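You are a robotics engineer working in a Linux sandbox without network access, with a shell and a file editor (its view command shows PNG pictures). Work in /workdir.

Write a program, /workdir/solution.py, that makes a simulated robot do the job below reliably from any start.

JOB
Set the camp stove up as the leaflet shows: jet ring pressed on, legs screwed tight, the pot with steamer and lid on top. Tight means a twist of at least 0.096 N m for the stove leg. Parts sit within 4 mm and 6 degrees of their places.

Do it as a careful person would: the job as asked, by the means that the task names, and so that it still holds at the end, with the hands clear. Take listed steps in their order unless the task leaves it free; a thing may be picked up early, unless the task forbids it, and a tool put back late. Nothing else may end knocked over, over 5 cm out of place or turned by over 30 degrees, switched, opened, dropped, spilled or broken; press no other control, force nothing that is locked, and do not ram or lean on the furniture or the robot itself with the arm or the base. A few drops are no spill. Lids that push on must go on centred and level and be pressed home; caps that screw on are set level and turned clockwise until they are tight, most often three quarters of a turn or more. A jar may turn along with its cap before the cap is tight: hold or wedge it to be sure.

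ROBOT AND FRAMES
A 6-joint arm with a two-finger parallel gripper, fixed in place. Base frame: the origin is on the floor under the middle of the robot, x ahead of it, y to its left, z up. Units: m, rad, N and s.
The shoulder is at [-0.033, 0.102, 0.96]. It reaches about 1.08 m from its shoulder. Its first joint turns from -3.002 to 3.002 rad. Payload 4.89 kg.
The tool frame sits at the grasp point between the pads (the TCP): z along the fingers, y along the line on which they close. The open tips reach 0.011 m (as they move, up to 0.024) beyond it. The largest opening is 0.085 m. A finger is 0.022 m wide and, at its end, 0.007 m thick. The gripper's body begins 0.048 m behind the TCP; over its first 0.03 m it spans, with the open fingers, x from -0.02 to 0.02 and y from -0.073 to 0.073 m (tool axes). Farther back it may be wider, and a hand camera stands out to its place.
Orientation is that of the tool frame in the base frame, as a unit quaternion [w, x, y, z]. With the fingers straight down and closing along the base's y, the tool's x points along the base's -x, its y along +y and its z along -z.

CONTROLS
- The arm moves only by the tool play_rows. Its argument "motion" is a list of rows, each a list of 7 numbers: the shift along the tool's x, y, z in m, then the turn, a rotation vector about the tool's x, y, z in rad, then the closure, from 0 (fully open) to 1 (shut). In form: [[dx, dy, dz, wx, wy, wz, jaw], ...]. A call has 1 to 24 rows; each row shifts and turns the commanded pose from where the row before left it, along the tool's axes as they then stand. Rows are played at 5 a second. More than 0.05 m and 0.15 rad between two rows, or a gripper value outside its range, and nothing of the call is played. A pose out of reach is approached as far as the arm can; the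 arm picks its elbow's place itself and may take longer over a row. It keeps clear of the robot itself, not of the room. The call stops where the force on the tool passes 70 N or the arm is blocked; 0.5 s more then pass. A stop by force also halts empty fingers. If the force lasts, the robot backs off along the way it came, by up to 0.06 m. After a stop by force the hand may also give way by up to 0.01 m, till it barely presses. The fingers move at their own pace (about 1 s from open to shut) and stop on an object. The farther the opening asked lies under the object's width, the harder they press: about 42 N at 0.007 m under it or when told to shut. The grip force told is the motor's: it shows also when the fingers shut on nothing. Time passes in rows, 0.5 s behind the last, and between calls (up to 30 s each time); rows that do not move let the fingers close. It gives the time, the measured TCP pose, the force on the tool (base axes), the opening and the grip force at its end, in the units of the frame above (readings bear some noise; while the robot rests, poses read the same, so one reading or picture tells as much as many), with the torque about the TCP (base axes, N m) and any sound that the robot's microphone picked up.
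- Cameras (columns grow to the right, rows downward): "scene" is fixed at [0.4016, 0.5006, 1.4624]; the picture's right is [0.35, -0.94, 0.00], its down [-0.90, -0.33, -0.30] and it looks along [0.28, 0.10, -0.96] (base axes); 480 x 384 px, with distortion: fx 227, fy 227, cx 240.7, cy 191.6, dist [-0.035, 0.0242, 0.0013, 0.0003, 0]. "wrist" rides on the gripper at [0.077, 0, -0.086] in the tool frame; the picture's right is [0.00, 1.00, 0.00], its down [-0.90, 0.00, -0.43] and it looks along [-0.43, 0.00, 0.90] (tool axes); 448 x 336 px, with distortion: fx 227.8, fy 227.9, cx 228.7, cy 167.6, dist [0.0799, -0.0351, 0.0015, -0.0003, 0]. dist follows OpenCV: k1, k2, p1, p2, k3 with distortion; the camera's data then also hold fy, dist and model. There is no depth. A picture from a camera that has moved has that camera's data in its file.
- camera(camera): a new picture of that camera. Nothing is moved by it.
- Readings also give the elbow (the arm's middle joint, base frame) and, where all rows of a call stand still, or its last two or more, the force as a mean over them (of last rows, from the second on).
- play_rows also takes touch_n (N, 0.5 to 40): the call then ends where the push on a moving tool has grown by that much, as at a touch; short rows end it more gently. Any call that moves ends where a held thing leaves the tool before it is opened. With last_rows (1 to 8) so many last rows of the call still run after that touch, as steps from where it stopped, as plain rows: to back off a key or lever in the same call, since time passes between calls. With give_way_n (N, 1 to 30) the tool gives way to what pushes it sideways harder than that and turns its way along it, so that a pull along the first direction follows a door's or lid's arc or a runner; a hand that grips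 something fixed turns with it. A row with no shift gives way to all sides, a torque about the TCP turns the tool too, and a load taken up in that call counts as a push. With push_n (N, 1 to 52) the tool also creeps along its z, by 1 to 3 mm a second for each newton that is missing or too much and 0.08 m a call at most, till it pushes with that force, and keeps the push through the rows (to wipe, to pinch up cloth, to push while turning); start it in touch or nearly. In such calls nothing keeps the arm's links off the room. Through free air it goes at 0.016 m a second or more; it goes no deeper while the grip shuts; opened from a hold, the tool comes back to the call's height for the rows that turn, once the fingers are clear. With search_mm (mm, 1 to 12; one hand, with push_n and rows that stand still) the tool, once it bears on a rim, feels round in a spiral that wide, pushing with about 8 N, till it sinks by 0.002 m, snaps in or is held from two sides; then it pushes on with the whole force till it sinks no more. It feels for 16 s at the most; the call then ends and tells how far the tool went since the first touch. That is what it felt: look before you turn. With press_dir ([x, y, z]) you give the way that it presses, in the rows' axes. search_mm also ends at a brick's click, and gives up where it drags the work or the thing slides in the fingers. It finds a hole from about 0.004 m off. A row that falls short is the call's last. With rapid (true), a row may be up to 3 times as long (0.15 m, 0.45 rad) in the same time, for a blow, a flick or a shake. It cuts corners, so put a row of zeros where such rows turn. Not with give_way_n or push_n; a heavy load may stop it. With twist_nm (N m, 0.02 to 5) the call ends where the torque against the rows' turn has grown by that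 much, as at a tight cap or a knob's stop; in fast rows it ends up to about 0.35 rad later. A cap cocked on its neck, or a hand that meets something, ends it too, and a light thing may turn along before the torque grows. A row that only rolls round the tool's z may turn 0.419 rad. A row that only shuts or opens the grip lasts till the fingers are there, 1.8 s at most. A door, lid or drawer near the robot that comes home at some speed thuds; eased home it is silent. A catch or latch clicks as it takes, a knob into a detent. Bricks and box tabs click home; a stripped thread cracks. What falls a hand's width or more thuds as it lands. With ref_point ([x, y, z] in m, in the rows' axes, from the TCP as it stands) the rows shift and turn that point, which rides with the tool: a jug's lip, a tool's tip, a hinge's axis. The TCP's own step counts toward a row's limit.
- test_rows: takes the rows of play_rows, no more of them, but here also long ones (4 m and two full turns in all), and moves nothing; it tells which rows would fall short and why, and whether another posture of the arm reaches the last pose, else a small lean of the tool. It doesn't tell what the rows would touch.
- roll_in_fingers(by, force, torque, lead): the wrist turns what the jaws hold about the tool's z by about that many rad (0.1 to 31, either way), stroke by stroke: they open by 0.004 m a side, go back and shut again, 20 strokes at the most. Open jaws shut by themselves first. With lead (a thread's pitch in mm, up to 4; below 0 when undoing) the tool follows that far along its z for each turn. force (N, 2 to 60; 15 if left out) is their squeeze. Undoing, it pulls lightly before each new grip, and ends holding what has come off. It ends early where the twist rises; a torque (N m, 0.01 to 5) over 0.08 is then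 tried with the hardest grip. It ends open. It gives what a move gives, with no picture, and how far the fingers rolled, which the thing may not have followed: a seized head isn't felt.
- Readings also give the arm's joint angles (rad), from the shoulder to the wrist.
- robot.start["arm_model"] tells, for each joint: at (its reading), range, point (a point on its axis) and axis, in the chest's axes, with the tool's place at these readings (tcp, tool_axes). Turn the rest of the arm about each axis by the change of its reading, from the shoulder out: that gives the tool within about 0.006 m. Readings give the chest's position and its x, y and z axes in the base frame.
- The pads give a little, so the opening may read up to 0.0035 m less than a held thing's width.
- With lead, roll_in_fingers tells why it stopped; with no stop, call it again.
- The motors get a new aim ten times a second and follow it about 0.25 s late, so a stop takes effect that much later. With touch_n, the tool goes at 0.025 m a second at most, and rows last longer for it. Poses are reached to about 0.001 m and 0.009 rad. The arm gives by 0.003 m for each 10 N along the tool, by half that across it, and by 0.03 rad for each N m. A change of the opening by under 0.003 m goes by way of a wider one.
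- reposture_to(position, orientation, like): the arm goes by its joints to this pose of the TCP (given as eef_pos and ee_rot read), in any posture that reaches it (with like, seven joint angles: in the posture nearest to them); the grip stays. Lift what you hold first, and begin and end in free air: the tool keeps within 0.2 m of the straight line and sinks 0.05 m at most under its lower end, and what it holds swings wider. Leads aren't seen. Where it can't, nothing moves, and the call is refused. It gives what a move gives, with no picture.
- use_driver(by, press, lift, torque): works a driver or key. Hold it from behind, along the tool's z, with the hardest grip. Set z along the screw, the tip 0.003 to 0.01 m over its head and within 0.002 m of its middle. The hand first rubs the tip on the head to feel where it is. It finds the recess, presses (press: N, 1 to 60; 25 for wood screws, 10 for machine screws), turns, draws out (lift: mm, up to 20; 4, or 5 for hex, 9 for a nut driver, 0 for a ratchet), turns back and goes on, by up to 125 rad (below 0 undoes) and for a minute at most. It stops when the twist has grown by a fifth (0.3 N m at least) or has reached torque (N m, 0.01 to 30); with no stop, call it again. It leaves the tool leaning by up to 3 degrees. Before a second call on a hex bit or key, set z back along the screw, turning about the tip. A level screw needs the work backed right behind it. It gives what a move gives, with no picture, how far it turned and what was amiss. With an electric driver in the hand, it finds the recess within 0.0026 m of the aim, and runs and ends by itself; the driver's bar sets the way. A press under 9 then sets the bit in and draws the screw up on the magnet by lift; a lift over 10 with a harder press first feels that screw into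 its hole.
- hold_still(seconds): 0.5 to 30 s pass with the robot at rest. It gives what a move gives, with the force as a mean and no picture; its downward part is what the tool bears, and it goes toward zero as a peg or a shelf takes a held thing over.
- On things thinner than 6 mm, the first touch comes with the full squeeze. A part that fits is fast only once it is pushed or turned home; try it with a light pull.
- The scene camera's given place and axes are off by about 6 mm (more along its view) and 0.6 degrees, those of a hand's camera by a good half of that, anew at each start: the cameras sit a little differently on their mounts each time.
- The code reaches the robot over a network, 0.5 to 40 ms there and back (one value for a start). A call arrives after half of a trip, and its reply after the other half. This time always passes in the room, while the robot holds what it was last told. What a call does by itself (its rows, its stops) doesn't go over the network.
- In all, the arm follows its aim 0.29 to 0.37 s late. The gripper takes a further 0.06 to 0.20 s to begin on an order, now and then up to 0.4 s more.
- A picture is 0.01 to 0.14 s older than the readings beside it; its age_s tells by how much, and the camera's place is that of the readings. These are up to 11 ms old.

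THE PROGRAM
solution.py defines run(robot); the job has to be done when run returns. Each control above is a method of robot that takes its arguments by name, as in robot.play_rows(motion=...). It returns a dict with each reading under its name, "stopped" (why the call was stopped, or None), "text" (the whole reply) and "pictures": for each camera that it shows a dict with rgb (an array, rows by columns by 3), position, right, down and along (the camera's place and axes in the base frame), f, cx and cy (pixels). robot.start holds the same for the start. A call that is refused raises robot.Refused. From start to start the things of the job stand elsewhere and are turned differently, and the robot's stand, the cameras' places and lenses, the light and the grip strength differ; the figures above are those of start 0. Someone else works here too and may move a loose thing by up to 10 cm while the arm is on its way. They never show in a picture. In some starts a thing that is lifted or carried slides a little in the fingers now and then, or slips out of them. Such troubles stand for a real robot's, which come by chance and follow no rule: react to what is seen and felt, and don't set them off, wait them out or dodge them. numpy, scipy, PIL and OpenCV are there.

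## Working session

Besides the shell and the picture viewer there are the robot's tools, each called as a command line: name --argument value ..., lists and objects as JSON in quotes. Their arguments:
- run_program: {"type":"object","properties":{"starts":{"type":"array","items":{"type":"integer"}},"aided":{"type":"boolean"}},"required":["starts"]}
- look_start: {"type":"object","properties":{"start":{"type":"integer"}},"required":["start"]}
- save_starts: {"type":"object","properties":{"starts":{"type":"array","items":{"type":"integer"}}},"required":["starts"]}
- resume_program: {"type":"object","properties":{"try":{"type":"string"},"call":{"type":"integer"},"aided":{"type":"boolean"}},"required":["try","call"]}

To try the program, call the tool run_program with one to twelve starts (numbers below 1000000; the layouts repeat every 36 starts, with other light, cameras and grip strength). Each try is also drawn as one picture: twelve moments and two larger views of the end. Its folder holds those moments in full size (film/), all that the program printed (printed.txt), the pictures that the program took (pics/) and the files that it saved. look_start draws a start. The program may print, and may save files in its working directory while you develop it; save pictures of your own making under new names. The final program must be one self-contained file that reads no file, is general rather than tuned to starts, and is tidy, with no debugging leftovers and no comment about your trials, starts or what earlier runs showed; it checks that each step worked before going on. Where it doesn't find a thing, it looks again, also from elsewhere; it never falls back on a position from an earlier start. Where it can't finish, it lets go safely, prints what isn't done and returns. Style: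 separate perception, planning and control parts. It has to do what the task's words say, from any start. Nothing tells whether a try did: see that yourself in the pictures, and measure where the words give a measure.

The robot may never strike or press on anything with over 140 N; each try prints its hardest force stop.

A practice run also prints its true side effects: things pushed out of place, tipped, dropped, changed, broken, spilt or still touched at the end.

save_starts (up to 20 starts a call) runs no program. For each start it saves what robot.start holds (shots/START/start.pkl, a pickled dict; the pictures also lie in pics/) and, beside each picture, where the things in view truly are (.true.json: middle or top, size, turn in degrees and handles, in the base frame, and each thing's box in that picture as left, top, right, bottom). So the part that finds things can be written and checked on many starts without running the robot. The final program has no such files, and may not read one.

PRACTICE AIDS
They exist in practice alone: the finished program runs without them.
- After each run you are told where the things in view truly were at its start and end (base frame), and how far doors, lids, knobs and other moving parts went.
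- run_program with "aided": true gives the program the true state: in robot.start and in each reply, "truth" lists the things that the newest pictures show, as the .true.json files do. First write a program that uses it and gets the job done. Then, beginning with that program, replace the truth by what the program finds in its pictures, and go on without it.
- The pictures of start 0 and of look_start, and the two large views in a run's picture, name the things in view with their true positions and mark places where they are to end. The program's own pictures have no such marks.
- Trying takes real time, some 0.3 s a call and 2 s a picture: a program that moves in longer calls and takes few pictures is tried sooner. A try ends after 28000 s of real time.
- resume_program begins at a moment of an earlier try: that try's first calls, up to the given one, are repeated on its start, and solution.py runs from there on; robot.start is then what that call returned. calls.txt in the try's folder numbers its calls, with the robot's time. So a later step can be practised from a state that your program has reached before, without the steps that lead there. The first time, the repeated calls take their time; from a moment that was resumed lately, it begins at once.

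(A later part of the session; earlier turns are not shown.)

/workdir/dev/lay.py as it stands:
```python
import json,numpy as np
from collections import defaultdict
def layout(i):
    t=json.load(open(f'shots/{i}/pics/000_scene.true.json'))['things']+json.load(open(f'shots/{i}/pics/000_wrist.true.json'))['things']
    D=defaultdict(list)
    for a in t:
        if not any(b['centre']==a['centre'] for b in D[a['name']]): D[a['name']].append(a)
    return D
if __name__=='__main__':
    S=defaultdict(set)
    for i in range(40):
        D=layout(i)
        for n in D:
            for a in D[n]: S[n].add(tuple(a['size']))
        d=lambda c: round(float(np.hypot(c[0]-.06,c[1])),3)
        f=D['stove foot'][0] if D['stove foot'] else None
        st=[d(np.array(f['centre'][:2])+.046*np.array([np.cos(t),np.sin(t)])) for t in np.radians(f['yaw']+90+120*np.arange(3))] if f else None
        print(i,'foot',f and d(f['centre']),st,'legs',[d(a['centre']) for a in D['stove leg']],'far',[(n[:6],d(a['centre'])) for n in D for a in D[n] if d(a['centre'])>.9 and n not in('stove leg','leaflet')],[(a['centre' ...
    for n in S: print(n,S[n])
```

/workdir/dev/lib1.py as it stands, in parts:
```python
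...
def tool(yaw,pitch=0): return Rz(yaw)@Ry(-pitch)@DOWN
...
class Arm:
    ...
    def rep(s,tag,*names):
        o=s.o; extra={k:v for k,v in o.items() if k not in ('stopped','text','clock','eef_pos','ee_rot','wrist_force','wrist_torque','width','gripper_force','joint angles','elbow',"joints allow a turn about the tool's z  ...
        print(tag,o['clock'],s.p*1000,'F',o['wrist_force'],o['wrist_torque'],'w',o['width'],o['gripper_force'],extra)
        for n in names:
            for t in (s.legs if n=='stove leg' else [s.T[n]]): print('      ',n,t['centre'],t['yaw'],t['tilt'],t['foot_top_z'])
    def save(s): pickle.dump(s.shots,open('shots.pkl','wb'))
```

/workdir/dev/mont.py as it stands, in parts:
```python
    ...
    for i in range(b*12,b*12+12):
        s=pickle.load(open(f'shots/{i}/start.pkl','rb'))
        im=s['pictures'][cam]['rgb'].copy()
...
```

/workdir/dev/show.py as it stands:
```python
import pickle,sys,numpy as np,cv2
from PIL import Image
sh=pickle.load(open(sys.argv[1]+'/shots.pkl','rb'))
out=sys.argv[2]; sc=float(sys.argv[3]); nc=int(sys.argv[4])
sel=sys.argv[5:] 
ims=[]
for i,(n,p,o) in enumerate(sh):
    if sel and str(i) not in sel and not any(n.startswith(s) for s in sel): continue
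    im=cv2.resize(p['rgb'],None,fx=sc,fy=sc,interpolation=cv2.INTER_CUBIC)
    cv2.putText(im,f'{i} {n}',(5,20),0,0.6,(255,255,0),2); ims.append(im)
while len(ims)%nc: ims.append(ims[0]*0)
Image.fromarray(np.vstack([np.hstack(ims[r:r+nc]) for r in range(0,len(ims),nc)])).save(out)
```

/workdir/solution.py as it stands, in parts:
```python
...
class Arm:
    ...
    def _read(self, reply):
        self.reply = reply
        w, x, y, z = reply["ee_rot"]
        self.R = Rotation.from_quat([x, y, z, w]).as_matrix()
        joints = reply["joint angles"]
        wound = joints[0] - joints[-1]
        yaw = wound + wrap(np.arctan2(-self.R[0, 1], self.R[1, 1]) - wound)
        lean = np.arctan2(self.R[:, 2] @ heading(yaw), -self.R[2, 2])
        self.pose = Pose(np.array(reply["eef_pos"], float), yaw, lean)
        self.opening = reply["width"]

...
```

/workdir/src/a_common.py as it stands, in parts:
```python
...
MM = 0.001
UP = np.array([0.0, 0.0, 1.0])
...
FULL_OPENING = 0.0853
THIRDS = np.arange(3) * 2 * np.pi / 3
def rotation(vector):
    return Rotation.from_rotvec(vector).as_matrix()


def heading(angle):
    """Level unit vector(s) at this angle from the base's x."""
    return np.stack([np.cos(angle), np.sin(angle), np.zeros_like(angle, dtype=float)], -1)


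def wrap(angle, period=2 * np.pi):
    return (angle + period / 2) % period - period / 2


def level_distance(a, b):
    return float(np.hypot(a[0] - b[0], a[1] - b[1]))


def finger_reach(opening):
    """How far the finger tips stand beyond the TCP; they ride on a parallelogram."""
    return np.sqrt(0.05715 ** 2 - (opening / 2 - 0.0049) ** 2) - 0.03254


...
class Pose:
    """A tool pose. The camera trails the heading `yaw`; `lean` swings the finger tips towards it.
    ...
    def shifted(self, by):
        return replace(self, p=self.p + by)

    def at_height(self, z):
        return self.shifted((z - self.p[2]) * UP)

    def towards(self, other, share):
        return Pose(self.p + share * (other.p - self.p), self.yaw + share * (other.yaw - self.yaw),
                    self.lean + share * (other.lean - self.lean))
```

run_program --starts '[36,37,38,39,40,41,42,43,44,45,46,47]' --aided true

```text
start 36: the program ran to its end; ended at 23 s after 20 calls; force stops 0; side effects: none; picture: runs/014_start36/film.png
truly, at the start (base frame, m): stove foot middle [0.594, 0.602, 0.751], turned -53.0 degrees; brass burner middle [0.43, 0.573, 0.758], turned 69.0 degrees; wick tube middle [0.508, 0.454, 0.76], turned 3.0 degrees; wind shield middle [0.601, 0.389, 0.769], turned -47.0 degrees; trivet middle [0.411, 0.717, 0.745], turned -66.0 degrees; enamel pot middle [0.725, 0.499, 0.773], turned -80.0 degrees; steamer basket middle [0.827, 0.43, 0.76], turned -150.0 degrees; pot lid middle [0.747, 0.336, 0.753], turned 110.0 degrees; jet ring middle [0.306, 0.654, 0.75], turned -60.0 degrees; stove leg middle [0.509, 0.821, 0.789], turned -68.0 degrees; stove leg middle [0.527, 0.777, 0.789], turned -68.0 degrees; stove leg middle [0.545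, 0.732, 0.789], turned -68.0 degrees
truly, at the end (base frame, m): stove foot middle [0.594, 0.602, 0.751], turned -53.0 degrees; brass burner middle [0.43, 0.573, 0.758], turned 69.0 degrees; wick tube middle [0.508, 0.454, 0.76], turned 3.0 degrees; wind shield middle [0.601, 0.389, 0.769], turned -47.0 degrees; trivet middle [0.411, 0.717, 0.745], turned -66.0 degrees; enamel pot middle [0.725, 0.499, 0.773], turned -80.0 degrees; steamer basket middle [0.827, 0.43, 0.76], turned -150.0 degrees; pot lid middle [0.747, 0.336, 0.753], turned 110.0 degrees; jet ring middle [0.306, 0.654, 0.75], turned -60.0 degrees; stove leg middle [0.509, 0.821, 0.789], turned -68.0 degrees; stove leg middle [0.527, 0.777, 0.789], turned -68.0 degrees; stove leg middle [0.545, 0.732, 0.789], turned -68.0 degrees; leg holder middle [0.527, 0.777, 0.748], turned -68.0 degrees; leaflet middle [0.814, 0.767, 0.873], turned -43.0 degrees
None
None
None
None
None
None
[0.609 0.592 0.867] None
[0.587 0.594 0.868] None
[0.618 0.629 0.861] None
[0.583 0.616 0.867] None

start 37: the program ran to its end; ended at 25 s after 20 calls; force stops 0; side effects: none; picture: runs/014_start37/film.png
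truly, at the start (base frame, m): stove foot middle [0.585, 0.457, 0.751], turned -45.0 degrees; brass burner middle [0.385, 0.475, 0.758], turned -56.0 degrees; wick tube middle [0.306, 0.449, 0.76], turned -69.0 degrees; wind shield middle [0.541, 0.214, 0.769], turned -167.0 degrees; trivet middle [0.262, 0.554, 0.745], turned 38.0 degrees; enamel pot middle [0.715, 0.302, 0.773], turned 33.0 degrees; steamer basket middle [0.878, 0.341, 0.76], turned -148.0 degrees; pot lid middle [0.682, 0.119, 0.753], turned -128.0 degrees; jet ring middle [0.48, 0.375, 0.75], turned -139.0 degrees; stove leg middle [0.436, 0.648, 0.789], turned -32.0 degrees; stove leg middle [0.477, 0.622, 0.789], turned -32.0 degrees; stove leg middle [0.518, 0.597, 0.789], turned -32.0 degrees; leg holder middle [0.477, 0.622, 0.748], turned -32.0 degrees
truly, at the end (base frame, m): stove foot middle [0.585, 0.457, 0.751], turned -45.0 degrees; brass burner middle [0.385, 0.475, 0.758], turned -56.0 degrees; wick tube middle [0.306, 0.449, 0.76], turned -69.0 degrees; wind shield middle [0.541, 0.214, 0.769], turned -167.0 degrees; trivet middle [0.262, 0.554, 0.745], turned 38.0 degrees; enamel pot middle [0.715, 0.302, 0.773], turned 33.0 degrees; steamer basket middle [0.878, 0.341, 0.76], turned -148.0 degrees; pot lid middle [0.682, 0.119, 0.753], turned -128.0 degrees; jet ring middle [0.48, 0.375, 0.75], turned -139.0 degrees; stove leg middle [0.436, 0.648, 0.789], turned -32.0 degrees; stove leg middle [0.477, 0.622, 0.789], turned -32.0 degrees; stove leg middle [0.518, 0.597, 0.789], turned -32.0 degrees; leaflet middle [0.696, 0.638, 0.873], turned -46.0 degrees; leg holder middle [0.477, 0.622, 0.748], turned -32.0 degrees
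None
None
None
None
None
None
[0.599 0.446 0.867] None
[0.577 0.45  0.868] None
[0.616 0.484 0.861] None
[0.576 0.473 0.867] None

start 38: the program ran to its end; ended at 24 s after 20 calls; force stops 0; side effects: none; picture: runs/014_start38/film.png
truly, at the start (base frame, m): stove foot middle [0.699, 0.442, 0.751], turned -32.0 degrees; brass burner middle [0.665, 0.617, 0.758], turned 91.0 degrees; wick tube middle [0.372, 0.643, 0.76], turned 66.0 degrees; wind shield middle [0.648, 0.238, 0.769], turned -30.0 degrees; trivet middle [0.409, 0.518, 0.745], turned 93.0 degrees; enamel pot middle [0.82, 0.342, 0.773], turned 125.0 degrees; steamer basket middle [0.884, 0.226, 0.76], turned -126.0 degrees; pot lid middle [0.802, 0.152, 0.753], turned -140.0 degrees; jet ring middle [0.564, 0.372, 0.75], turned 164.0 degrees; stove leg middle [0.495, 0.632, 0.789], turned -51.0 degrees; stove leg middle [0.526, 0.595, 0.789], turned -51.0 degrees; stove leg middle [0.556, 0.558, 0.789], turned -51.0 degrees; leg holder middle [0.526, 0.595, 0.748], turned -51.0 degrees
truly, at the end (base frame, m): stove foot middle [0.699, 0.442, 0.751], turned -32.0 degrees; brass burner middle [0.665, 0.617, 0.758], turned 91.0 degrees; wick tube middle [0.372, 0.643, 0.76], turned 66.0 degrees; wind shield middle [0.648, 0.238, 0.769], turned -30.0 degrees; trivet middle [0.409, 0.518, 0.745], turned 93.0 degrees; enamel pot middle [0.82, 0.342, 0.773], turned 125.0 degrees; steamer basket middle [0.884, 0.226, 0.76], turned -126.0 degrees; pot lid middle [0.802, 0.152, 0.753], turned -140.0 degrees; jet ring middle [0.564, 0.372, 0.75], turned 164.0 degrees; stove leg middle [0.495, 0.632, 0.789], turned -51.0 degrees; stove leg middle [0.526, 0.595,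 0.789], turned -51.0 degrees; stove leg middle [0.556, 0.558, 0.789], turned -51.0 degrees; leg holder middle [0.526, 0.595, 0.748], turned -51.0 degrees; leaflet middle [0.869, 0.657, 0.873], turned -45.0 degrees; trail meal pack middle [0.998, 0.193, 0.753], turned -43.0 degrees; breakfast muesli pack middle [0.885, 0.084, 0.756], turned -47.0 degrees
None
None
None
None
None
None
[0.712 0.429 0.867] None
[0.69  0.436 0.868] None
[0.733 0.465 0.861] None
[0.691 0.459 0.867] None

start 39: the program ran to its end; ended at 24 s after 20 calls; force stops 0; side effects: none; picture: runs/014_start39/film.png
truly, at the start (base frame, m): stove foot middle [0.565, 0.578, 0.751], turned -43.0 degrees; brass burner middle [0.429, 0.537, 0.758], turned -70.0 degrees; wick tube middle [0.492, 0.484, 0.76], turned 60.0 degrees; wind shield middle [0.601, 0.392, 0.769], turned -40.0 degrees; trivet middle [0.319, 0.715, 0.745], turned -9.0 degrees; enamel pot middle [0.696, 0.473, 0.773], turned -50.0 degrees; steamer basket middle [0.776, 0.361, 0.76], turned -167.0 degrees; pot lid middle [0.691, 0.255, 0.753], turned 16.0 degrees; jet ring middle [0.404, 0.633, 0.75], turned 141.0 degrees; stove leg middle [0.526, 0.802, 0.789], turned -54.0 degrees; stove leg middle [0.554, 0.763, 0.789], turned -54.0 degrees; stove leg middle [0.582, 0.725, 0.789], turned -54.0 degrees; breakfast muesli pack middle [0.779, 0.19, 0.756], turned -47.0 degrees; snack peanut pack middle [0.839, 0.123, 0.752], turned -42.0 degrees
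truly, at the end (base frame, m): stove foot middle [0.565, 0.578, 0.751], turned -43.0 degrees; brass burner middle [0.429, 0.537, 0.758], turned -70.0 degrees; wick tube middle [0.492, 0.484, 0.76], turned 60.0 degrees; wind shield middle [0.601, 0.392, 0.769], turned -40.0 degrees; trivet middle [0.319, 0.715, 0.745], turned -9.0 degrees; steamer basket middle [0.776, 0.361, 0.76], turned -167.0 degrees; pot lid middle [0.691, 0.255, 0.753], turned 16.0 degrees; jet ring middle [0.404, 0.633, 0.75], turned 141.0 degrees; stove leg middle [0.526, 0.802, 0.789], turned -54.0 degrees; stove leg middle [0.554, 0.763, 0.789], turned -54.0 degrees; stove leg middle [0.582, 0.725, 0.789], turned -54.0 degrees; leg holder middle [0.554, 0.763, 0.748], turned -54.0 degrees; leaflet middle [0.762, 0.763, 0.873], turned -45.0 degrees
None
None
None
None
None
None
[0.581 0.569 0.867] None
[0.558 0.57  0.868] None
[0.592 0.609 0.861] None
[0.554 0.592 0.867] None

start 40: the program ran to its end; ended at 24 s after 20 calls; force stops 0; side effects: none; picture: runs/014_start40/film.png
truly, at the start (base frame, m): stove foot middle [0.666, 0.447, 0.751], turned -50.0 degrees; brass burner middle [0.703, 0.597, 0.758], turned 64.0 degrees; wick tube middle [0.577, 0.684, 0.76], turned -6.0 degrees; wind shield middle [0.723, 0.268, 0.769], turned -52.0 degrees; trivet middle [0.38, 0.594, 0.745], turned 85.0 degrees; enamel pot middle [0.862, 0.389, 0.773], turned -106.0 degrees; steamer basket middle [0.9, 0.252, 0.76], turned 158.0 degrees; pot lid middle [0.787, 0.128, 0.753], turned -13.0 degrees; jet ring middle [0.541, 0.396, 0.75], turned -143.0 degrees; stove leg middle [0.535, 0.62, 0.789], turned -42.0 degrees; stove leg middle [0.571, 0.588, 0.789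], turned -42.0 degrees; stove leg middle [0.607, 0.556, 0.789], turned -42.0 degrees
truly, at the end (base frame, m): stove foot middle [0.666, 0.447, 0.751], turned -50.0 degrees; brass burner middle [0.703, 0.597, 0.758], turned 64.0 degrees; wick tube middle [0.577, 0.684, 0.76], turned -6.0 degrees; wind shield middle [0.723, 0.268, 0.769], turned -52.0 degrees; trivet middle [0.38, 0.594, 0.745], turned 85.0 degrees; enamel pot middle [0.862, 0.389, 0.773], turned -106.0 degrees; steamer basket middle [0.9, 0.252, 0.76], turned 158.0 degrees; pot lid middle [0.787, 0.128, 0.753], turned -13.0 degrees; jet ring middle [0.541, 0.396, 0.75], turned -143.0 degrees; stove leg middle [0.535, 0.62, 0.789], turned -42.0 degrees; stove leg middle [0.571, 0.588, 0.789], turned -42.0 degrees; stove leg middle [0.607, 0.556, 0.789], turned -42.0 degrees; leg holder middle [0.571, 0.588, 0.748], turned -42.0 degrees; leaflet middle [0.869, 0.657, 0.873], turned -45.0 degrees; trail meal pack middle [0.998, 0.193, 0.753], turned -43.0 degrees
None
None
None
None
None
None
[0.679 0.434 0.867] None
[0.657 0.44  0.868] None
[0.699 0.471 0.861] None
[0.658 0.463 0.867] None

start 41: the program ran to its end; ended at 26 s after 20 calls; force stops 0; side effects: none; picture: runs/014_start41/film.png
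truly, at the start (base frame, m): stove foot middle [0.574, 0.436, 0.751], turned -43.0 degrees; brass burner middle [0.503, 0.331, 0.758], turned -103.0 degrees; wick tube middle [0.365, 0.502, 0.76], turned -93.0 degrees; wind shield middle [0.591, 0.229, 0.769], turned -146.0 degrees; trivet middle [0.271, 0.561, 0.745], turned -117.0 degrees; enamel pot middle [0.719, 0.349, 0.773], turned 131.0 degrees; steamer basket middle [0.858, 0.299, 0.76], turned -48.0 degrees; pot lid middle [0.754, 0.178, 0.753], turned 160.0 degrees; jet ring middle [0.383, 0.392, 0.75], turned -132.0 degrees; stove leg middle [0.426, 0.6, 0.789], turned -53.0 degrees; stove leg middle [0.455, 0.562, 0.789], turned -53.0 degrees; stove leg middle [0.484, 0.524, 0.789], turned -53.0 degrees; leg holder middle [0.455, 0.562, 0.748], turned -53.0 degrees
truly, at the end (base frame, m): stove foot middle [0.574, 0.436, 0.751], turned -43.0 degrees; brass burner middle [0.503, 0.331, 0.758], turned -103.0 degrees; wick tube middle [0.365, 0.502, 0.76], turned -93.0 degrees; wind shield middle [0.591, 0.229, 0.769], turned -146.0 degrees; trivet middle [0.271, 0.561, 0.745], turned -117.0 degrees; enamel pot middle [0.719, 0.349, 0.773], turned 131.0 degrees; steamer basket middle [0.858, 0.299, 0.76], turned -48.0 degrees; pot lid middle [0.754, 0.178, 0.753], turned 160.0 degrees; jet ring middle [0.383, 0.392, 0.75], turned -132.0 degrees; stove leg middle [0.426, 0.6, 0.789], turned -53.0 degrees; stove leg middle [0.455, 0.562, 0.789], turned -53.0 degrees; stove leg middle [0.484, 0.524, 0.789], turned -53.0 degrees; leg holder middle [0.455, 0.562, 0.748], turned -53.0 degrees; leaflet middle [0.766, 0.598, 0.873], turned -49.0 degrees
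None
None
None
None
None
None
[0.588 0.424 0.867] None
[0.566 0.429 0.868] None
[0.605 0.462 0.861] None
[0.565 0.452 0.867] None

start 42: the program ran to its end; ended at 24 s after 20 calls; force stops 0; side effects: none; picture: runs/014_start42/film.png
truly, at the start (base frame, m): stove foot middle [0.481, 0.534, 0.751], turned -132.0 degrees; brass burner middle [0.314, 0.488, 0.758], turned -38.0 degrees; wick tube middle [0.491, 0.751, 0.76], turned 58.0 degrees; wind shield middle [0.527, 0.364, 0.769], turned -45.0 degrees; trivet middle [0.244, 0.723, 0.745], turned 141.0 degrees; enamel pot middle [0.597, 0.609, 0.773], turned 136.0 degrees; steamer basket middle [0.773, 0.521, 0.76], turned 38.0 degrees; pot lid middle [0.627, 0.275, 0.753], turned -168.0 degrees; jet ring middle [0.339, 0.635, 0.75], turned 136.0 degrees; stove leg middle [0.357, 0.751, 0.789], turned -50.0 degrees; stove leg middle [0.388, 0.715, 0.789], turned -50.0 degrees; stove leg middle [0.419, 0.678, 0.789], turned -50.0 degrees; leg holder middle [0.388, 0.715, 0.748], turned -50.0 degrees
truly, at the end (base frame, m): stove foot middle [0.481, 0.534, 0.751], turned -132.0 degrees; brass burner middle [0.314, 0.488, 0.758], turned -38.0 degrees; wick tube middle [0.491, 0.751, 0.76], turned 58.0 degrees; wind shield middle [0.527, 0.364, 0.769], turned -45.0 degrees; trivet middle [0.244, 0.723, 0.745], turned 141.0 degrees; enamel pot middle [0.597, 0.609, 0.773], turned 136.0 degrees; steamer basket middle [0.773, 0.521, 0.76], turned 38.0 degrees; pot lid middle [0.627, 0.275, 0.753], turned -168.0 degrees; jet ring middle [0.339, 0.635, 0.75], turned 136.0 degrees; stove leg middle [0.357, 0.751, 0.789], turned -50.0 degrees; stove leg middle [0.388, 0.715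, 0.789], turned -50.0 degrees; stove leg middle [0.419, 0.678, 0.789], turned -50.0 degrees; leg holder middle [0.388, 0.715, 0.748], turned -50.0 degrees; leaflet middle [0.632, 0.818, 0.873], turned -47.0 degrees; breakfast muesli pack middle [0.709, 0.189, 0.756], turned -47.0 degrees; trail meal pack middle [0.821, 0.299, 0.753], turned -43.0 degrees
None
None
None
None
None
None
[0.497 0.525 0.867] None
[0.474 0.525 0.868] None
[0.506 0.566 0.861] None
[0.469 0.548 0.867] None

start 43: the program ran to its end; ended at 26 s after 20 calls; force stops 0; side effects: none; picture: runs/014_start43/film.png
truly, at the start (base frame, m): stove foot middle [0.636, 0.495, 0.751], turned -45.0 degrees; brass burner middle [0.508, 0.427, 0.758], turned -143.0 degrees; wick tube middle [0.713, 0.576, 0.76], turned 14.0 degrees; wind shield middle [0.607, 0.287, 0.769], turned -79.0 degrees; trivet middle [0.351, 0.603, 0.745], turned -91.0 degrees; enamel pot middle [0.734, 0.387, 0.773], turned 30.0 degrees; steamer basket middle [0.835, 0.437, 0.76], turned 50.0 degrees; pot lid middle [0.827, 0.238, 0.753], turned -32.0 degrees; jet ring middle [0.456, 0.513, 0.75], turned 41.0 degrees; stove leg middle [0.585, 0.724, 0.789], turned -50.0 degrees; stove leg middle [0.616, 0.687, 0.789], turned -50.0 degrees; stove leg middle [0.646, 0.65, 0.789], turned -50.0 degrees; leg holder middle [0.616, 0.687, 0.748], turned -50.0 degrees
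truly, at the end (base frame, m): stove foot middle [0.636, 0.495, 0.751], turned -45.0 degrees; brass burner middle [0.508, 0.427, 0.758], turned -143.0 degrees; wick tube middle [0.713, 0.576, 0.76], turned 14.0 degrees; wind shield middle [0.607, 0.287, 0.769], turned -79.0 degrees; trivet middle [0.351, 0.603, 0.745], turned -91.0 degrees; enamel pot middle [0.734, 0.387, 0.773], turned 30.0 degrees; jet ring middle [0.456, 0.513, 0.75], turned 41.0 degrees; stove leg middle [0.585, 0.724, 0.789], turned -50.0 degrees; stove leg middle [0.616, 0.687, 0.789], turned -50.0 degrees; stove leg middle [0.646, 0.65, 0.789], turned -50.0 degrees; leg holder middle [0.616, 0.687, 0.748], turned -50.0 degrees; leaflet middle [0.814, 0.715, 0.873], turned -46.0 degrees
None
None
None
None
None
None
[0.65  0.483 0.867] None
[0.628 0.488 0.868] None
[0.667 0.522 0.861] None
[0.627 0.511 0.867] None

start 44: the program ran to its end; ended at 24 s after 20 calls; force stops 0; side effects: none; picture: runs/014_start44/film.png
truly, at the start (base frame, m): stove foot middle [0.411, 0.483, 0.751], turned 52.0 degrees; brass burner middle [0.284, 0.556, 0.758], turned -113.0 degrees; wick tube middle [0.32, 0.397, 0.76], turned -25.0 degrees; wind shield middle [0.486, 0.296, 0.769], turned -65.0 degrees; trivet middle [0.273, 0.728, 0.745], turned -48.0 degrees; enamel pot middle [0.64, 0.341, 0.773], turned 135.0 degrees; steamer basket middle [0.794, 0.37, 0.76], turned 54.0 degrees; pot lid middle [0.6, 0.175, 0.753], turned 149.0 degrees; jet ring middle [0.547, 0.565, 0.75], turned -136.0 degrees; stove leg middle [0.387, 0.717, 0.789], turned -53.0 degrees; stove leg middle [0.416, 0.679, 0.789], turned -53.0 degrees; stove leg middle [0.444, 0.64, 0.789], turned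 -53.0 degrees; leaflet middle [0.692, 0.692, 0.873], turned -45.0 degrees; leg holder middle [0.416, 0.679, 0.748], turned -53.0 degrees; breakfast muesli pack middle [0.709, 0.119, 0.756], turned -47.0 degrees; trail meal pack middle [0.821, 0.228, 0.753], turned -43.0 degrees
truly, at the end (base frame, m): stove foot middle [0.411, 0.483, 0.751], turned 52.0 degrees; brass burner middle [0.284, 0.556, 0.758], turned -113.0 degrees; wick tube middle [0.32, 0.397, 0.76], turned -25.0 degrees; wind shield middle [0.486, 0.296, 0.769], turned -65.0 degrees; trivet middle [0.273, 0.728, 0.745], turned -48.0 degrees; jet ring middle [0.547, 0.565, 0.75], turned -136.0 degrees; stove leg middle [0.387, 0.717, 0.789], turned -53.0 degrees; stove leg middle [0.416, 0.679, 0.789], turned -53.0 degrees; stove leg middle [0.444, 0.64, 0.789], turned -53.0 degrees; leg holder middle [0.416, 0.679, 0.748], turned -53.0 degrees; leaflet middle [0.692, 0.692, 0.873], turned -45.0 degrees
truly, parts that move: small brown carton left wall turns from 90 (shut) to 0 (open) degrees: 2 at the start, 2 to 2 on the way, 2 at the end
None
None
None
None
None
None
[0.427 0.475 0.867] None
[0.405 0.474 0.868] None
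[0.435 0.516 0.861] None
[0.398 0.496 0.867] None

start 45: the program ran to its end; ended at 25 s after 20 calls; force stops 0; side effects: none; picture: runs/014_start45/film.png
truly, at the start (base frame, m): stove foot middle [0.479, 0.486, 0.751], turned 55.0 degrees; brass burner middle [0.345, 0.754, 0.758], turned -42.0 degrees; wick tube middle [0.306, 0.435, 0.76], turned -43.0 degrees; wind shield middle [0.527, 0.293, 0.769], turned -45.0 degrees; trivet middle [0.243, 0.632, 0.745], turned 78.0 degrees; enamel pot middle [0.611, 0.384, 0.773], turned 133.0 degrees; steamer basket middle [0.722, 0.284, 0.76], turned -71.0 degrees; pot lid middle [0.621, 0.202, 0.753], turned -35.0 degrees; jet ring middle [0.417, 0.363, 0.75], turned -137.0 degrees; stove leg middle [0.478, 0.686, 0.789], turned -47.0 degrees; stove leg middle [0.511, 0.651, 0.789], turned -47.0 degrees; stove leg middle [0.544, 0.616, 0.789], turned -47.0 degrees
truly, at the end (base frame, m): stove foot middle [0.479, 0.486, 0.751], turned 55.0 degrees; brass burner middle [0.345, 0.754, 0.758], turned -42.0 degrees; wick tube middle [0.306, 0.435, 0.76], turned -43.0 degrees; wind shield middle [0.527, 0.293, 0.769], turned -45.0 degrees; trivet middle [0.243, 0.632, 0.745], turned 78.0 degrees; enamel pot middle [0.611, 0.384, 0.773], turned 133.0 degrees; pot lid middle [0.621, 0.202, 0.753], turned -35.0 degrees; jet ring middle [0.417, 0.363, 0.75], turned -137.0 degrees; stove leg middle [0.478, 0.686, 0.789], turned -47.0 degrees; stove leg middle [0.511, 0.651, 0.789], turned -47.0 degrees; stove leg middle [0.544, 0.616, 0.789], turned -47.0 degrees; leg holder middle [0.511, 0.651, 0.748], turned -47.0 degrees; leaflet middle [0.667, 0.696, 0.873], turned -44.0 degrees
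None
None
None
None
None
None
[0.495 0.477 0.867] None
[0.472 0.478 0.868] None
[0.506 0.517 0.861] None
[0.467 0.5   0.867] None

start 46: the program ran to its end; ended at 24 s after 20 calls; force stops 0; side effects: none; picture: runs/014_start46/film.png
truly, at the start (base frame, m): stove foot middle [0.621, 0.543, 0.751], turned -155.0 degrees; brass burner middle [0.322, 0.599, 0.758], turned -142.0 degrees; wick tube middle [0.397, 0.377, 0.76], turned -54.0 degrees; wind shield middle [0.573, 0.321, 0.769], turned 77.0 degrees; trivet middle [0.412, 0.534, 0.745], turned 51.0 degrees; enamel pot middle [0.742, 0.407, 0.773], turned -28.0 degrees; steamer basket middle [0.777, 0.271, 0.76], turned -103.0 degrees; pot lid middle [0.652, 0.198, 0.753], turned 49.0 degrees; jet ring middle [0.252, 0.531, 0.75], turned 130.0 degrees; stove leg middle [0.415, 0.704, 0.789], turned -49.0 degrees; stove leg middle [0.446, 0.667, 0.789], turned -49.0 degrees; stove leg middle [0.478, 0.631, 0.789], turned -49.0 degrees
truly, at the end (base frame, m): stove foot middle [0.621, 0.543, 0.751], turned -155.0 degrees; brass burner middle [0.322, 0.599, 0.758], turned -142.0 degrees; wick tube middle [0.397, 0.377, 0.76], turned -54.0 degrees; wind shield middle [0.573, 0.321, 0.769], turned 77.0 degrees; trivet middle [0.412, 0.534, 0.745], turned 51.0 degrees; steamer basket middle [0.777, 0.271, 0.76], turned -103.0 degrees; pot lid middle [0.652, 0.198, 0.753], turned 49.0 degrees; jet ring middle [0.252, 0.531, 0.75], turned 130.0 degrees; stove leg middle [0.415, 0.704, 0.789], turned -49.0 degrees; stove leg middle [0.446, 0.667, 0.789], turned -49.0 degrees; stove leg middle [0.478, 0.631, 0.789], turned -49.0 degrees; leaflet middle [0.756, 0.697,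 0.873], turned -45.0 degrees; leg holder middle [0.446, 0.667, 0.748], turned -49.0 degrees; trail meal pack middle [0.892, 0.228, 0.753], turned -43.0 degrees
None
None
None
None
None
None
[0.636 0.532 0.867] None
[0.613 0.535 0.868] None
[0.65  0.571 0.861] None
[0.611 0.558 0.867] None

start 47: the program ran to its end; ended at 22 s after 20 calls; force stops 0; side effects: none; picture: runs/014_start47/film.png
truly, at the start (base frame, m): stove foot middle [0.625, 0.559, 0.751], turned 41.0 degrees; brass burner middle [0.476, 0.511, 0.758], turned -3.0 degrees; wick tube middle [0.294, 0.6, 0.76], turned -112.0 degrees; wind shield middle [0.618, 0.331, 0.769], turned 59.0 degrees; trivet middle [0.514, 0.732, 0.745], turned -5.0 degrees; enamel pot middle [0.766, 0.506, 0.773], turned -51.0 degrees; steamer basket middle [0.86, 0.418, 0.76], turned 61.0 degrees; pot lid middle [0.729, 0.209, 0.753], turned -38.0 degrees; jet ring middle [0.737, 0.393, 0.75], turned 85.0 degrees; stove leg middle [0.387, 0.669, 0.789], turned -37.0 degrees; stove leg middle [0.425, 0.64, 0.789], turned -37.0 degrees; stove leg middle [0.463, 0.61, 0.789], turned -37.0 degrees
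truly, at the end (base frame, m): stove foot middle [0.625, 0.559, 0.751], turned 41.0 degrees; brass burner middle [0.476, 0.511, 0.758], turned -3.0 degrees; wick tube middle [0.294, 0.6, 0.76], turned -112.0 degrees; wind shield middle [0.618, 0.331, 0.769], turned 59.0 degrees; trivet middle [0.514, 0.732, 0.745], turned -5.0 degrees; enamel pot middle [0.766, 0.506, 0.773], turned -51.0 degrees; steamer basket middle [0.86, 0.418, 0.76], turned 61.0 degrees; pot lid middle [0.729, 0.209, 0.753], turned -38.0 degrees; jet ring middle [0.737, 0.393, 0.75], turned 85.0 degrees; stove leg middle [0.387, 0.669, 0.789], turned -37.0 degrees; stove leg middle [0.425, 0.64, 0.789], turned -37.0 degrees; stove leg middle [0.463, 0.61, 0.789], turned -37.0 degrees; leg holder middle [0.425, 0.64, 0.748], turned -37.0 degrees; leaflet middle [0.739, 0.78, 0.873], turned -44.0 degrees
None
None
None
None
None
None
[0.64  0.548 0.867] None
[0.617 0.551 0.868] None
[0.654 0.588 0.861] None
[0.615 0.574 0.867] None
```

```bash
ls /workdir/runs
```

```text
002_start1
004_start9
005_start9
006_start9
007_start9
008_start9
009_start9
010_start9
011_start9
012_start9
013_start9
014_start36
014_start37
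014_start38
014_start39
014_start40
014_start41
014_start42
014_start43
014_start44
014_start45
014_start46
014_start47
```

```bash
cd /workdir; python3 dev/show.py runs/014_start36 v/a.png 0.8 5; python3 dev/show.py runs/014_start42 v/b.png 0.8 5; python3 -c "
from PIL import Image; import numpy as np
Image.fromarray(np.vstack([np.array(Image.open(f'v/{k}.png')) for k in 'ab'])).save('v/a.png')"
```

```text
(no output)
```

View /workdir/v/a.png

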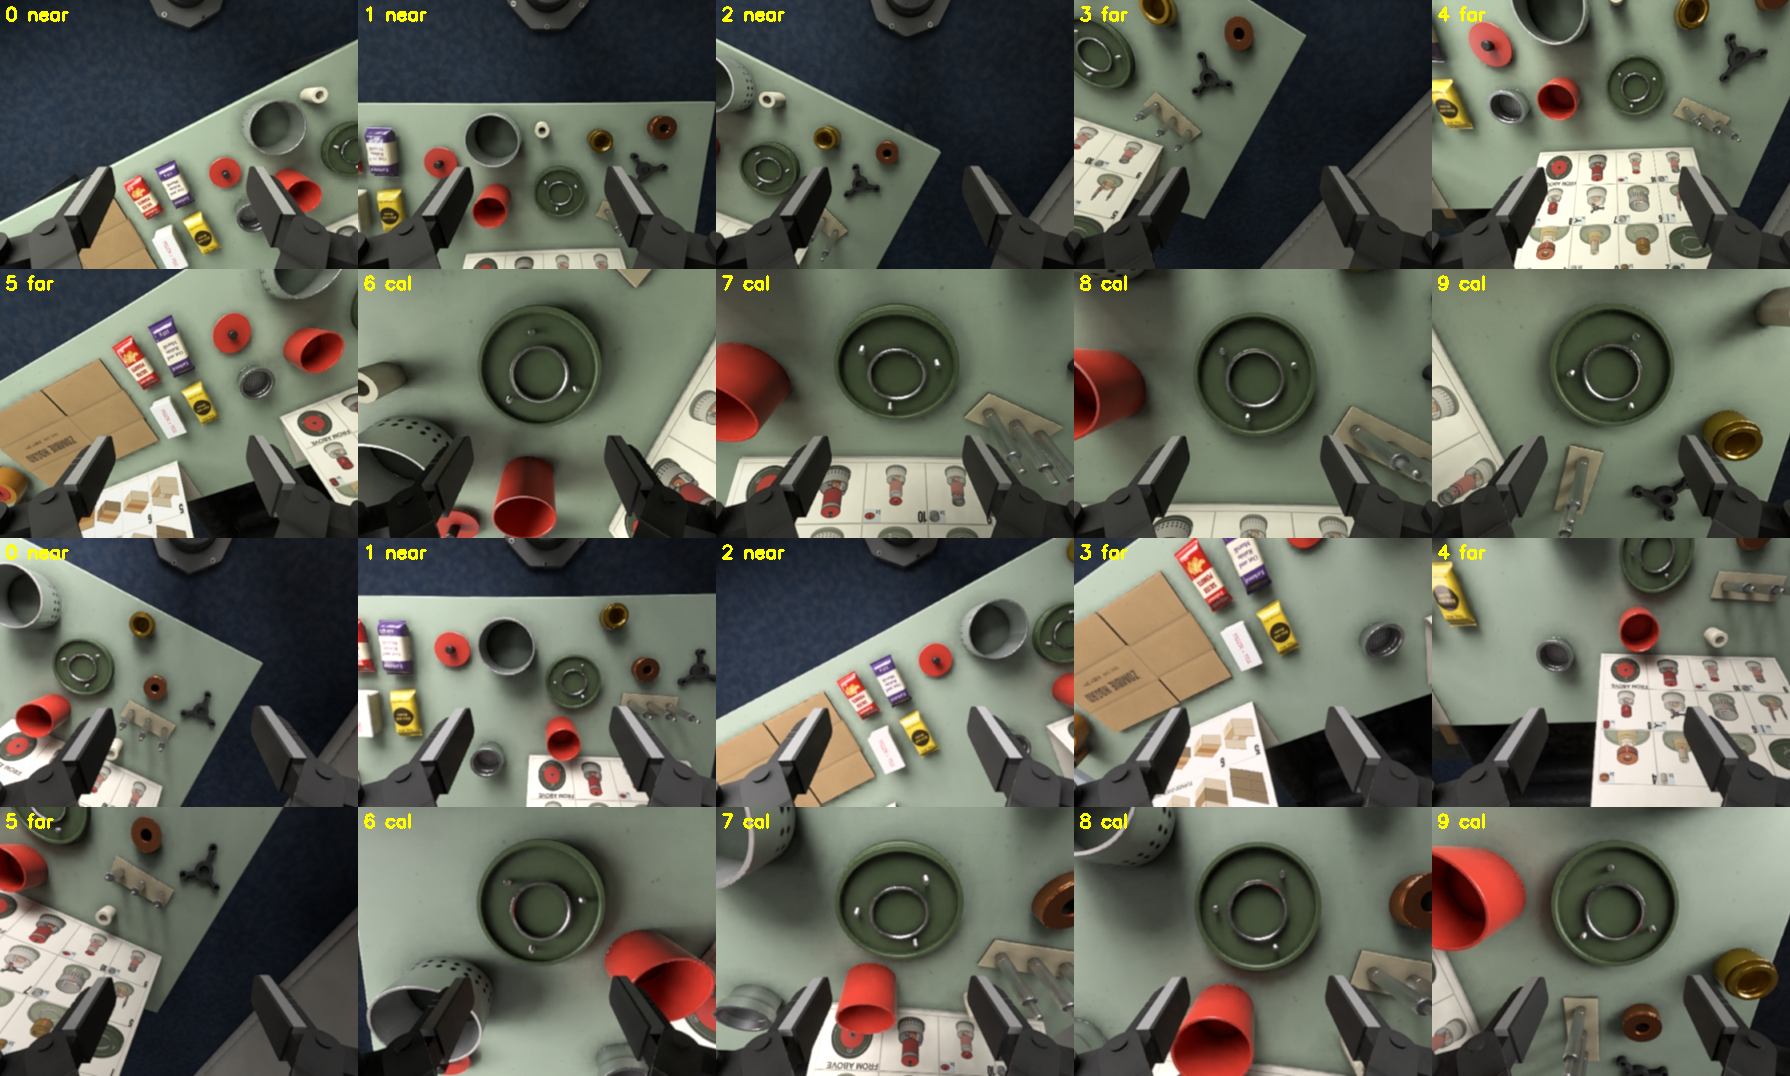

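```bash
cd /workdir
cat >> src/a_common.py <<'E'

@dataclass(frozen=True)
class Kind:
    """What is known about a part. Heights count from its underside, `seat` from the table."""
    name: str
    radius: float
    height: float
    width: float = 0.0    # between the pads when gripped
    tips: float = 0.0     # height at which the finger tips grip it
    offset: float = 0.0   # from its axis to the middle between the pads, along the closing line
    seat: float = 0.0     # height of its underside in the finished stove
    entry: float = 0.0    # height over the seat at which it first meets what guides it
    slack: float = 0.0    # height over the seat at which it counts as put in


def _kind(name, **sizes):
    return Kind(name, **{key: value * MM for key, value in sizes.items()})


FOOT = _kind("stove foot", radius=68, height=18, width=5.5, tips=13.5, offset=65.2)
HOLDER = _kind("leg holder", radius=24, height=5)
BURNER = _kind("burner", radius=28, height=36, width=56, tips=12, seat=12, entry=7, slack=2.5)
WICK = _kind("wick tube", radius=16.5, height=40, width=33, tips=28, seat=16, entry=32, slack=12)
RING = _kind("jet ring", radius=28.5, height=20, width=57, tips=4, seat=40, entry=10, slack=2.5)
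LEG = _kind("leg", radius=8, height=88, width=16, tips=56, seat=16, entry=8, slack=3)
SHIELD = _kind("wind shield", radius=60, height=58, width=3, tips=34, offset=58.5, seat=12, entry=88, slack=2.5)
TRIVET = _kind("trivet", radius=55, height=10, width=75.3, tips=1.5, offset=17.3, seat=87, entry=13, slack=3)
POT = _kind("pot", radius=39.5, height=66, width=79, tips=42, seat=97, entry=4, slack=2)
STEAMER = _kind("steamer", radius=39.5, height=40, width=79, tips=29.5, seat=135, entry=28, slack=3)
LID = _kind("lid", radius=40.5, height=27, width=18, tips=11, seat=170, entry=6, slack=2.5)

STUD_CIRCLE = 46 * MM
PEG_SPACING = 48 * MM
LEG_THREAD = 4 * MM
LEG_SHOULDER = 75 * MM
NOMINAL_TABLE = 0.74
EASEL_HALF_WIDTH, EASEL_DEPTH, EASEL_HEIGHT, EASEL_SLOPE = 0.21, 0.193, 0.265, np.radians(35)


@dataclass(frozen=True)
class Thing:
    """A part somewhere: `p` is the middle of its underside, and R's z is its axis.

    R's x points to a stud of the foot, to an eye of the trivet, and along the holder.
    """
    kind: Kind
    p: np.ndarray
    R: np.ndarray = field(default_factory=lambda: np.eye(3))

    @property
    def yaw(self):
        return float(np.arctan2(self.R[1, 0], self.R[0, 0]))

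    @property
    def tilt(self):
        return float(np.arccos(np.clip(self.R[2, 2], -1, 1)))

    def carried_by(self, p, R):
        """The same thing, given in a frame that stands at p and is turned by R."""
        return Thing(self.kind, p + R @ self.p, R @ self.R)

    def seen_from(self, p, R):
        return Thing(self.kind, R.T @ (self.p - p), R.T @ self.R)


@dataclass
class Scene:
    """Where everything is believed to be."""
    table: float = NOMINAL_TABLE
    loose: dict = field(default_factory=dict)    # kind -> Thing standing on the table, foot and holder included
    fitted: list = field(default_factory=list)   # parts on the stove, in the foot's frame
    pegs: list = field(default_factory=lambda: [-1, 0, 1])  # pegs of the holder that still bear a leg
    easel: tuple = None                          # middle of the leaflet's front edge, heading into its depth
    clutter: np.ndarray = field(default_factory=lambda: np.zeros((0, 2)))  # spots covered by other things

    def stove(self):
        foot = self.loose[FOOT]
        return [foot] + [part.carried_by(foot.p, foot.R) for part in self.fitted]

    def leg_on_peg(self, peg):
        holder = self.loose[HOLDER]
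        return Thing(LEG, np.array([peg * PEG_SPACING, 0, HOLDER.height])).carried_by(holder.p, holder.R)

    def things(self):
        found = [thing for kind, thing in self.loose.items() if kind is not FOOT]
        legs = [self.leg_on_peg(peg) for peg in self.pegs] if HOLDER in self.loose else []
        return found + legs + (self.stove() if FOOT in self.loose else [])


class Setback(Exception):
    """A step did not work, but may be tried again."""

E
cat > src/c_planning.py <<'E'
# ======================================================================================
# Planning
# ======================================================================================

HOVER = 45 * MM          # how far over its place a held part waits while the place is looked at
LOOK_GAP = 35 * MM       # from the top of a part to the finger tips while it is looked at
CLUTTER_HEIGHT = 45 * MM
FINGER_HALF_WIDTH = 11 * MM
CAMERA_PLACE = np.array([0.077, 0.0, -0.086])


class Kinematics:
    """The arm's link lengths, taken from the robot's own model, and what it can reach."""

    def __init__(self, start):
        model = start["arm_model"]
        points, axes, tcp = (np.array(model[key], float) for key in ("point", "axis", "tcp"))
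        across = axes[1]

        def in_plane(vector):
            return float(np.linalg.norm(vector - (vector @ across) * across))

        self.shoulder = np.array(start["chest position"]) + points[0]
        self.full_stretch = in_plane(points[3] - points[1]) + in_plane(points[4] - points[3])
        self.link = abs((points[6] - points[5]) @ axes[5])
        self.hand = abs((tcp - points[5]) @ axes[6])
        self.side = (points[5] - points[0]) @ across
        self.roll_limit = model["range"][6][1] - 0.25

    def azimuth(self, p):
        return float(np.arctan2(p[1] - self.shoulder[1], p[0] - self.shoulder[0]))

    def polar(self, azimuth, distance, z):
        return np.array([*(self.shoulder + distance * heading(azimuth))[:2], z])

    def posture(self, pose):
        """The first joint's angle, the outer wrist joint's place and the forearm's end."""
        along = pose.R[:, 2]
        wrist = pose.p - self.hand * along
        turn = self.azimuth(wrist) - np.arcsin(min(1.0, self.side / level_distance(wrist, self.shoulder)))
        across = heading(turn + np.pi / 2)
        outward = np.cross(along, across)
        return turn, wrist, wrist - self.link * outward / np.linalg.norm(outward) - self.side * across

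    def spare_reach(self, pose):
        """How much farther the arm could stretch; below zero the pose is not to be used."""
        turn, _, forearm_end = self.posture(pose)
        if abs(turn - pose.yaw) > self.roll_limit:
            return -1.0
        return self.full_stretch - 7 * MM - float(np.linalg.norm(forearm_end - self.shoulder))

    def pulled_in(self, pose):
        """The pose itself, or the nearest one towards the robot that is in reach."""
        for _ in range(4):
            lack = -self.spare_reach(pose)
            if not 0 < lack < 1:
                break
            pose = pose.shifted(-(1.1 * lack + MM) * heading(self.azimuth(pose.p)))
        return pose


def hand_balls(opening):
    """Balls (x, y, z, radius in the tool frame) that stand for fingers, gripper and camera."""
    pad, tip = opening / 2 / MM, finger_reach(opening) / MM
    finger = [(-7.5, pad + 3.5, tip - 3.5, 3.5), (0, pad + 3.5, tip - 3.5, 3.5), (7.5, pad + 3.5, tip - 3.5, 3.5),
              (-5, pad + 6, tip - 17, 6), (5, pad + 6, tip - 17, 6), (0, pad + 12, tip - 36, 12),
              (0, pad + 12, tip - 58, 18), (0, 50, -69, 21), (0, 18, -69, 21)]
    body = [(0, 0, -110, 48), (0, 0, -165, 52), (50, 0, -110, 25), (80, 0, -95, 28)]
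    return np.array(finger + [(x, -y, z, r) for x, y, z, r in finger] + body) * MM


def load_balls(load):
    """Balls along the lower edge of a part that is given in the tool frame."""
    size = min(load.kind.radius, 5 * MM)
    rim = (load.kind.radius - size) * heading(np.arange(16) * np.pi / 8)
    points = np.vstack([rim + size * UP, rim + (load.kind.height / 2) * UP])
    return np.c_[load.p + points @ load.R.T, np.full(len(points), size)]


def columns(thing):
    """Upright cylinders (x, y, radius, top) that enclose a thing."""
    kind, (x, y, z) = thing.kind, thing.p
    if kind is LEG:
        return [(x, y, kind.radius, z + LEG_SHOULDER), (x, y, 4 * MM, z + kind.height)]
    if kind is HOLDER:
        return [(*(thing.p + peg * PEG_SPACING * thing.R[:, 0])[:2], 30 * MM, z + 16 * MM) for peg in (-1, 0, 1)]
    if kind is FOOT:
        studs = thing.p + STUD_CIRCLE * heading(thing.yaw + THIRDS)
        return [(x, y, kind.radius, z + 12 * MM)] + [(sx, sy, 3 * MM, z + 23 * MM) for sx, sy, _ in studs]
    return [(x, y, kind.radius, z + kind.height)]


class Obstacles:
    """Distances from the hand, the wrist and a carried part to everything else."""

    def __init__(self, scene, kinematics, without=None):
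        self.kinematics, self.easel, self.table = kinematics, scene.easel, scene.table
        things = [thing for thing in scene.things()
                  if without is None or thing.kind is not without.kind or level_distance(thing.p, without.p) > 0.02]
        self.columns = np.array([column for thing in things for column in columns(thing)]
                                + [(x, y, 6 * MM, scene.table + CLUTTER_HEIGHT) for x, y in scene.clutter]
                                ).reshape(-1, 4)

    def _to_columns(self, points):
        if not len(self.columns):
            return np.full(len(points), np.inf)
        aside = np.linalg.norm(points[:, None, :2] - self.columns[:, :2], axis=2) - self.columns[:, 2]
        above = points[:, None, 2] - self.columns[:, 3]
        outside = np.hypot(np.maximum(aside, 0), np.maximum(above, 0))
        return (outside + np.minimum(np.maximum(aside, above), 0)).min(1)

    def _to_easel(self, points):
        if self.easel is None:
            return np.full(len(points), np.inf)
        front, facing = self.easel
        depth, aside = (points - front) @ heading(facing), (points - front) @ heading(facing + np.pi / 2)
        up = points[:, 2] - self.table
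        return np.max([abs(aside) - EASEL_HALF_WIDTH, depth - EASEL_DEPTH, up - EASEL_HEIGHT,
                       up * np.sin(EASEL_SLOPE) - depth * np.cos(EASEL_SLOPE)], axis=0) - 6 * MM

    def to_points(self, points):
        return np.minimum(self._to_columns(points), self._to_easel(points))

    def clearance(self, pose, opening, load=None):
        balls = hand_balls(opening) if load is None else np.vstack([hand_balls(opening), load_balls(load)])
        _, wrist, forearm_end = self.kinematics.posture(pose)
        joints = [wrist, (wrist + forearm_end) / 2, forearm_end]
        points = np.vstack([pose.p + balls[:, :3] @ pose.R.T, joints])
        return float((self.to_points(points) - np.r_[balls[:, 3], [0.06] * 3]).min())


def grasp_pose(thing, yaw, lean):
    """The tool pose that grips an upright thing with the given yaw and lean."""
    kind, pose = thing.kind, Pose(np.zeros(3), yaw, lean)
    side = pose.R[:, 1]
    if kind is TRIVET and np.cos(3 * (yaw + np.pi / 2 - thing.yaw)) < 0:
        side = -side
    tips = thing.p + kind.offset * side + (kind.tips + FINGER_HALF_WIDTH * abs(np.sin(lean))) * UP
    return pose.shifted(tips - finger_reach(kind.width) * pose.R[:, 2])


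def look_height(kind):
    """How far over its grasp the tool waits while a part is looked at."""
    return kind.height - kind.tips + LOOK_GAP


def approach_opening(kind):
    return min(FULL_OPENING, kind.width + (8 if kind is FOOT else 20) * MM)


def release_opening(kind):
    return min(FULL_OPENING, kind.width + 10 * MM)


def placing_pose(load, place, yaw):
    """The tool pose that stands a held part (given in the tool frame) upright at a place."""
    lean = float(np.arctan2(-load.R[0, 2], -load.R[2, 2]))
    pose = Pose(np.zeros(3), yaw, lean)
    return pose.shifted(place - pose.R @ load.p)


def aligned_yaw(load, foot, yaw):
    """The tool yaw nearest to the given one that suits the stove's legs.
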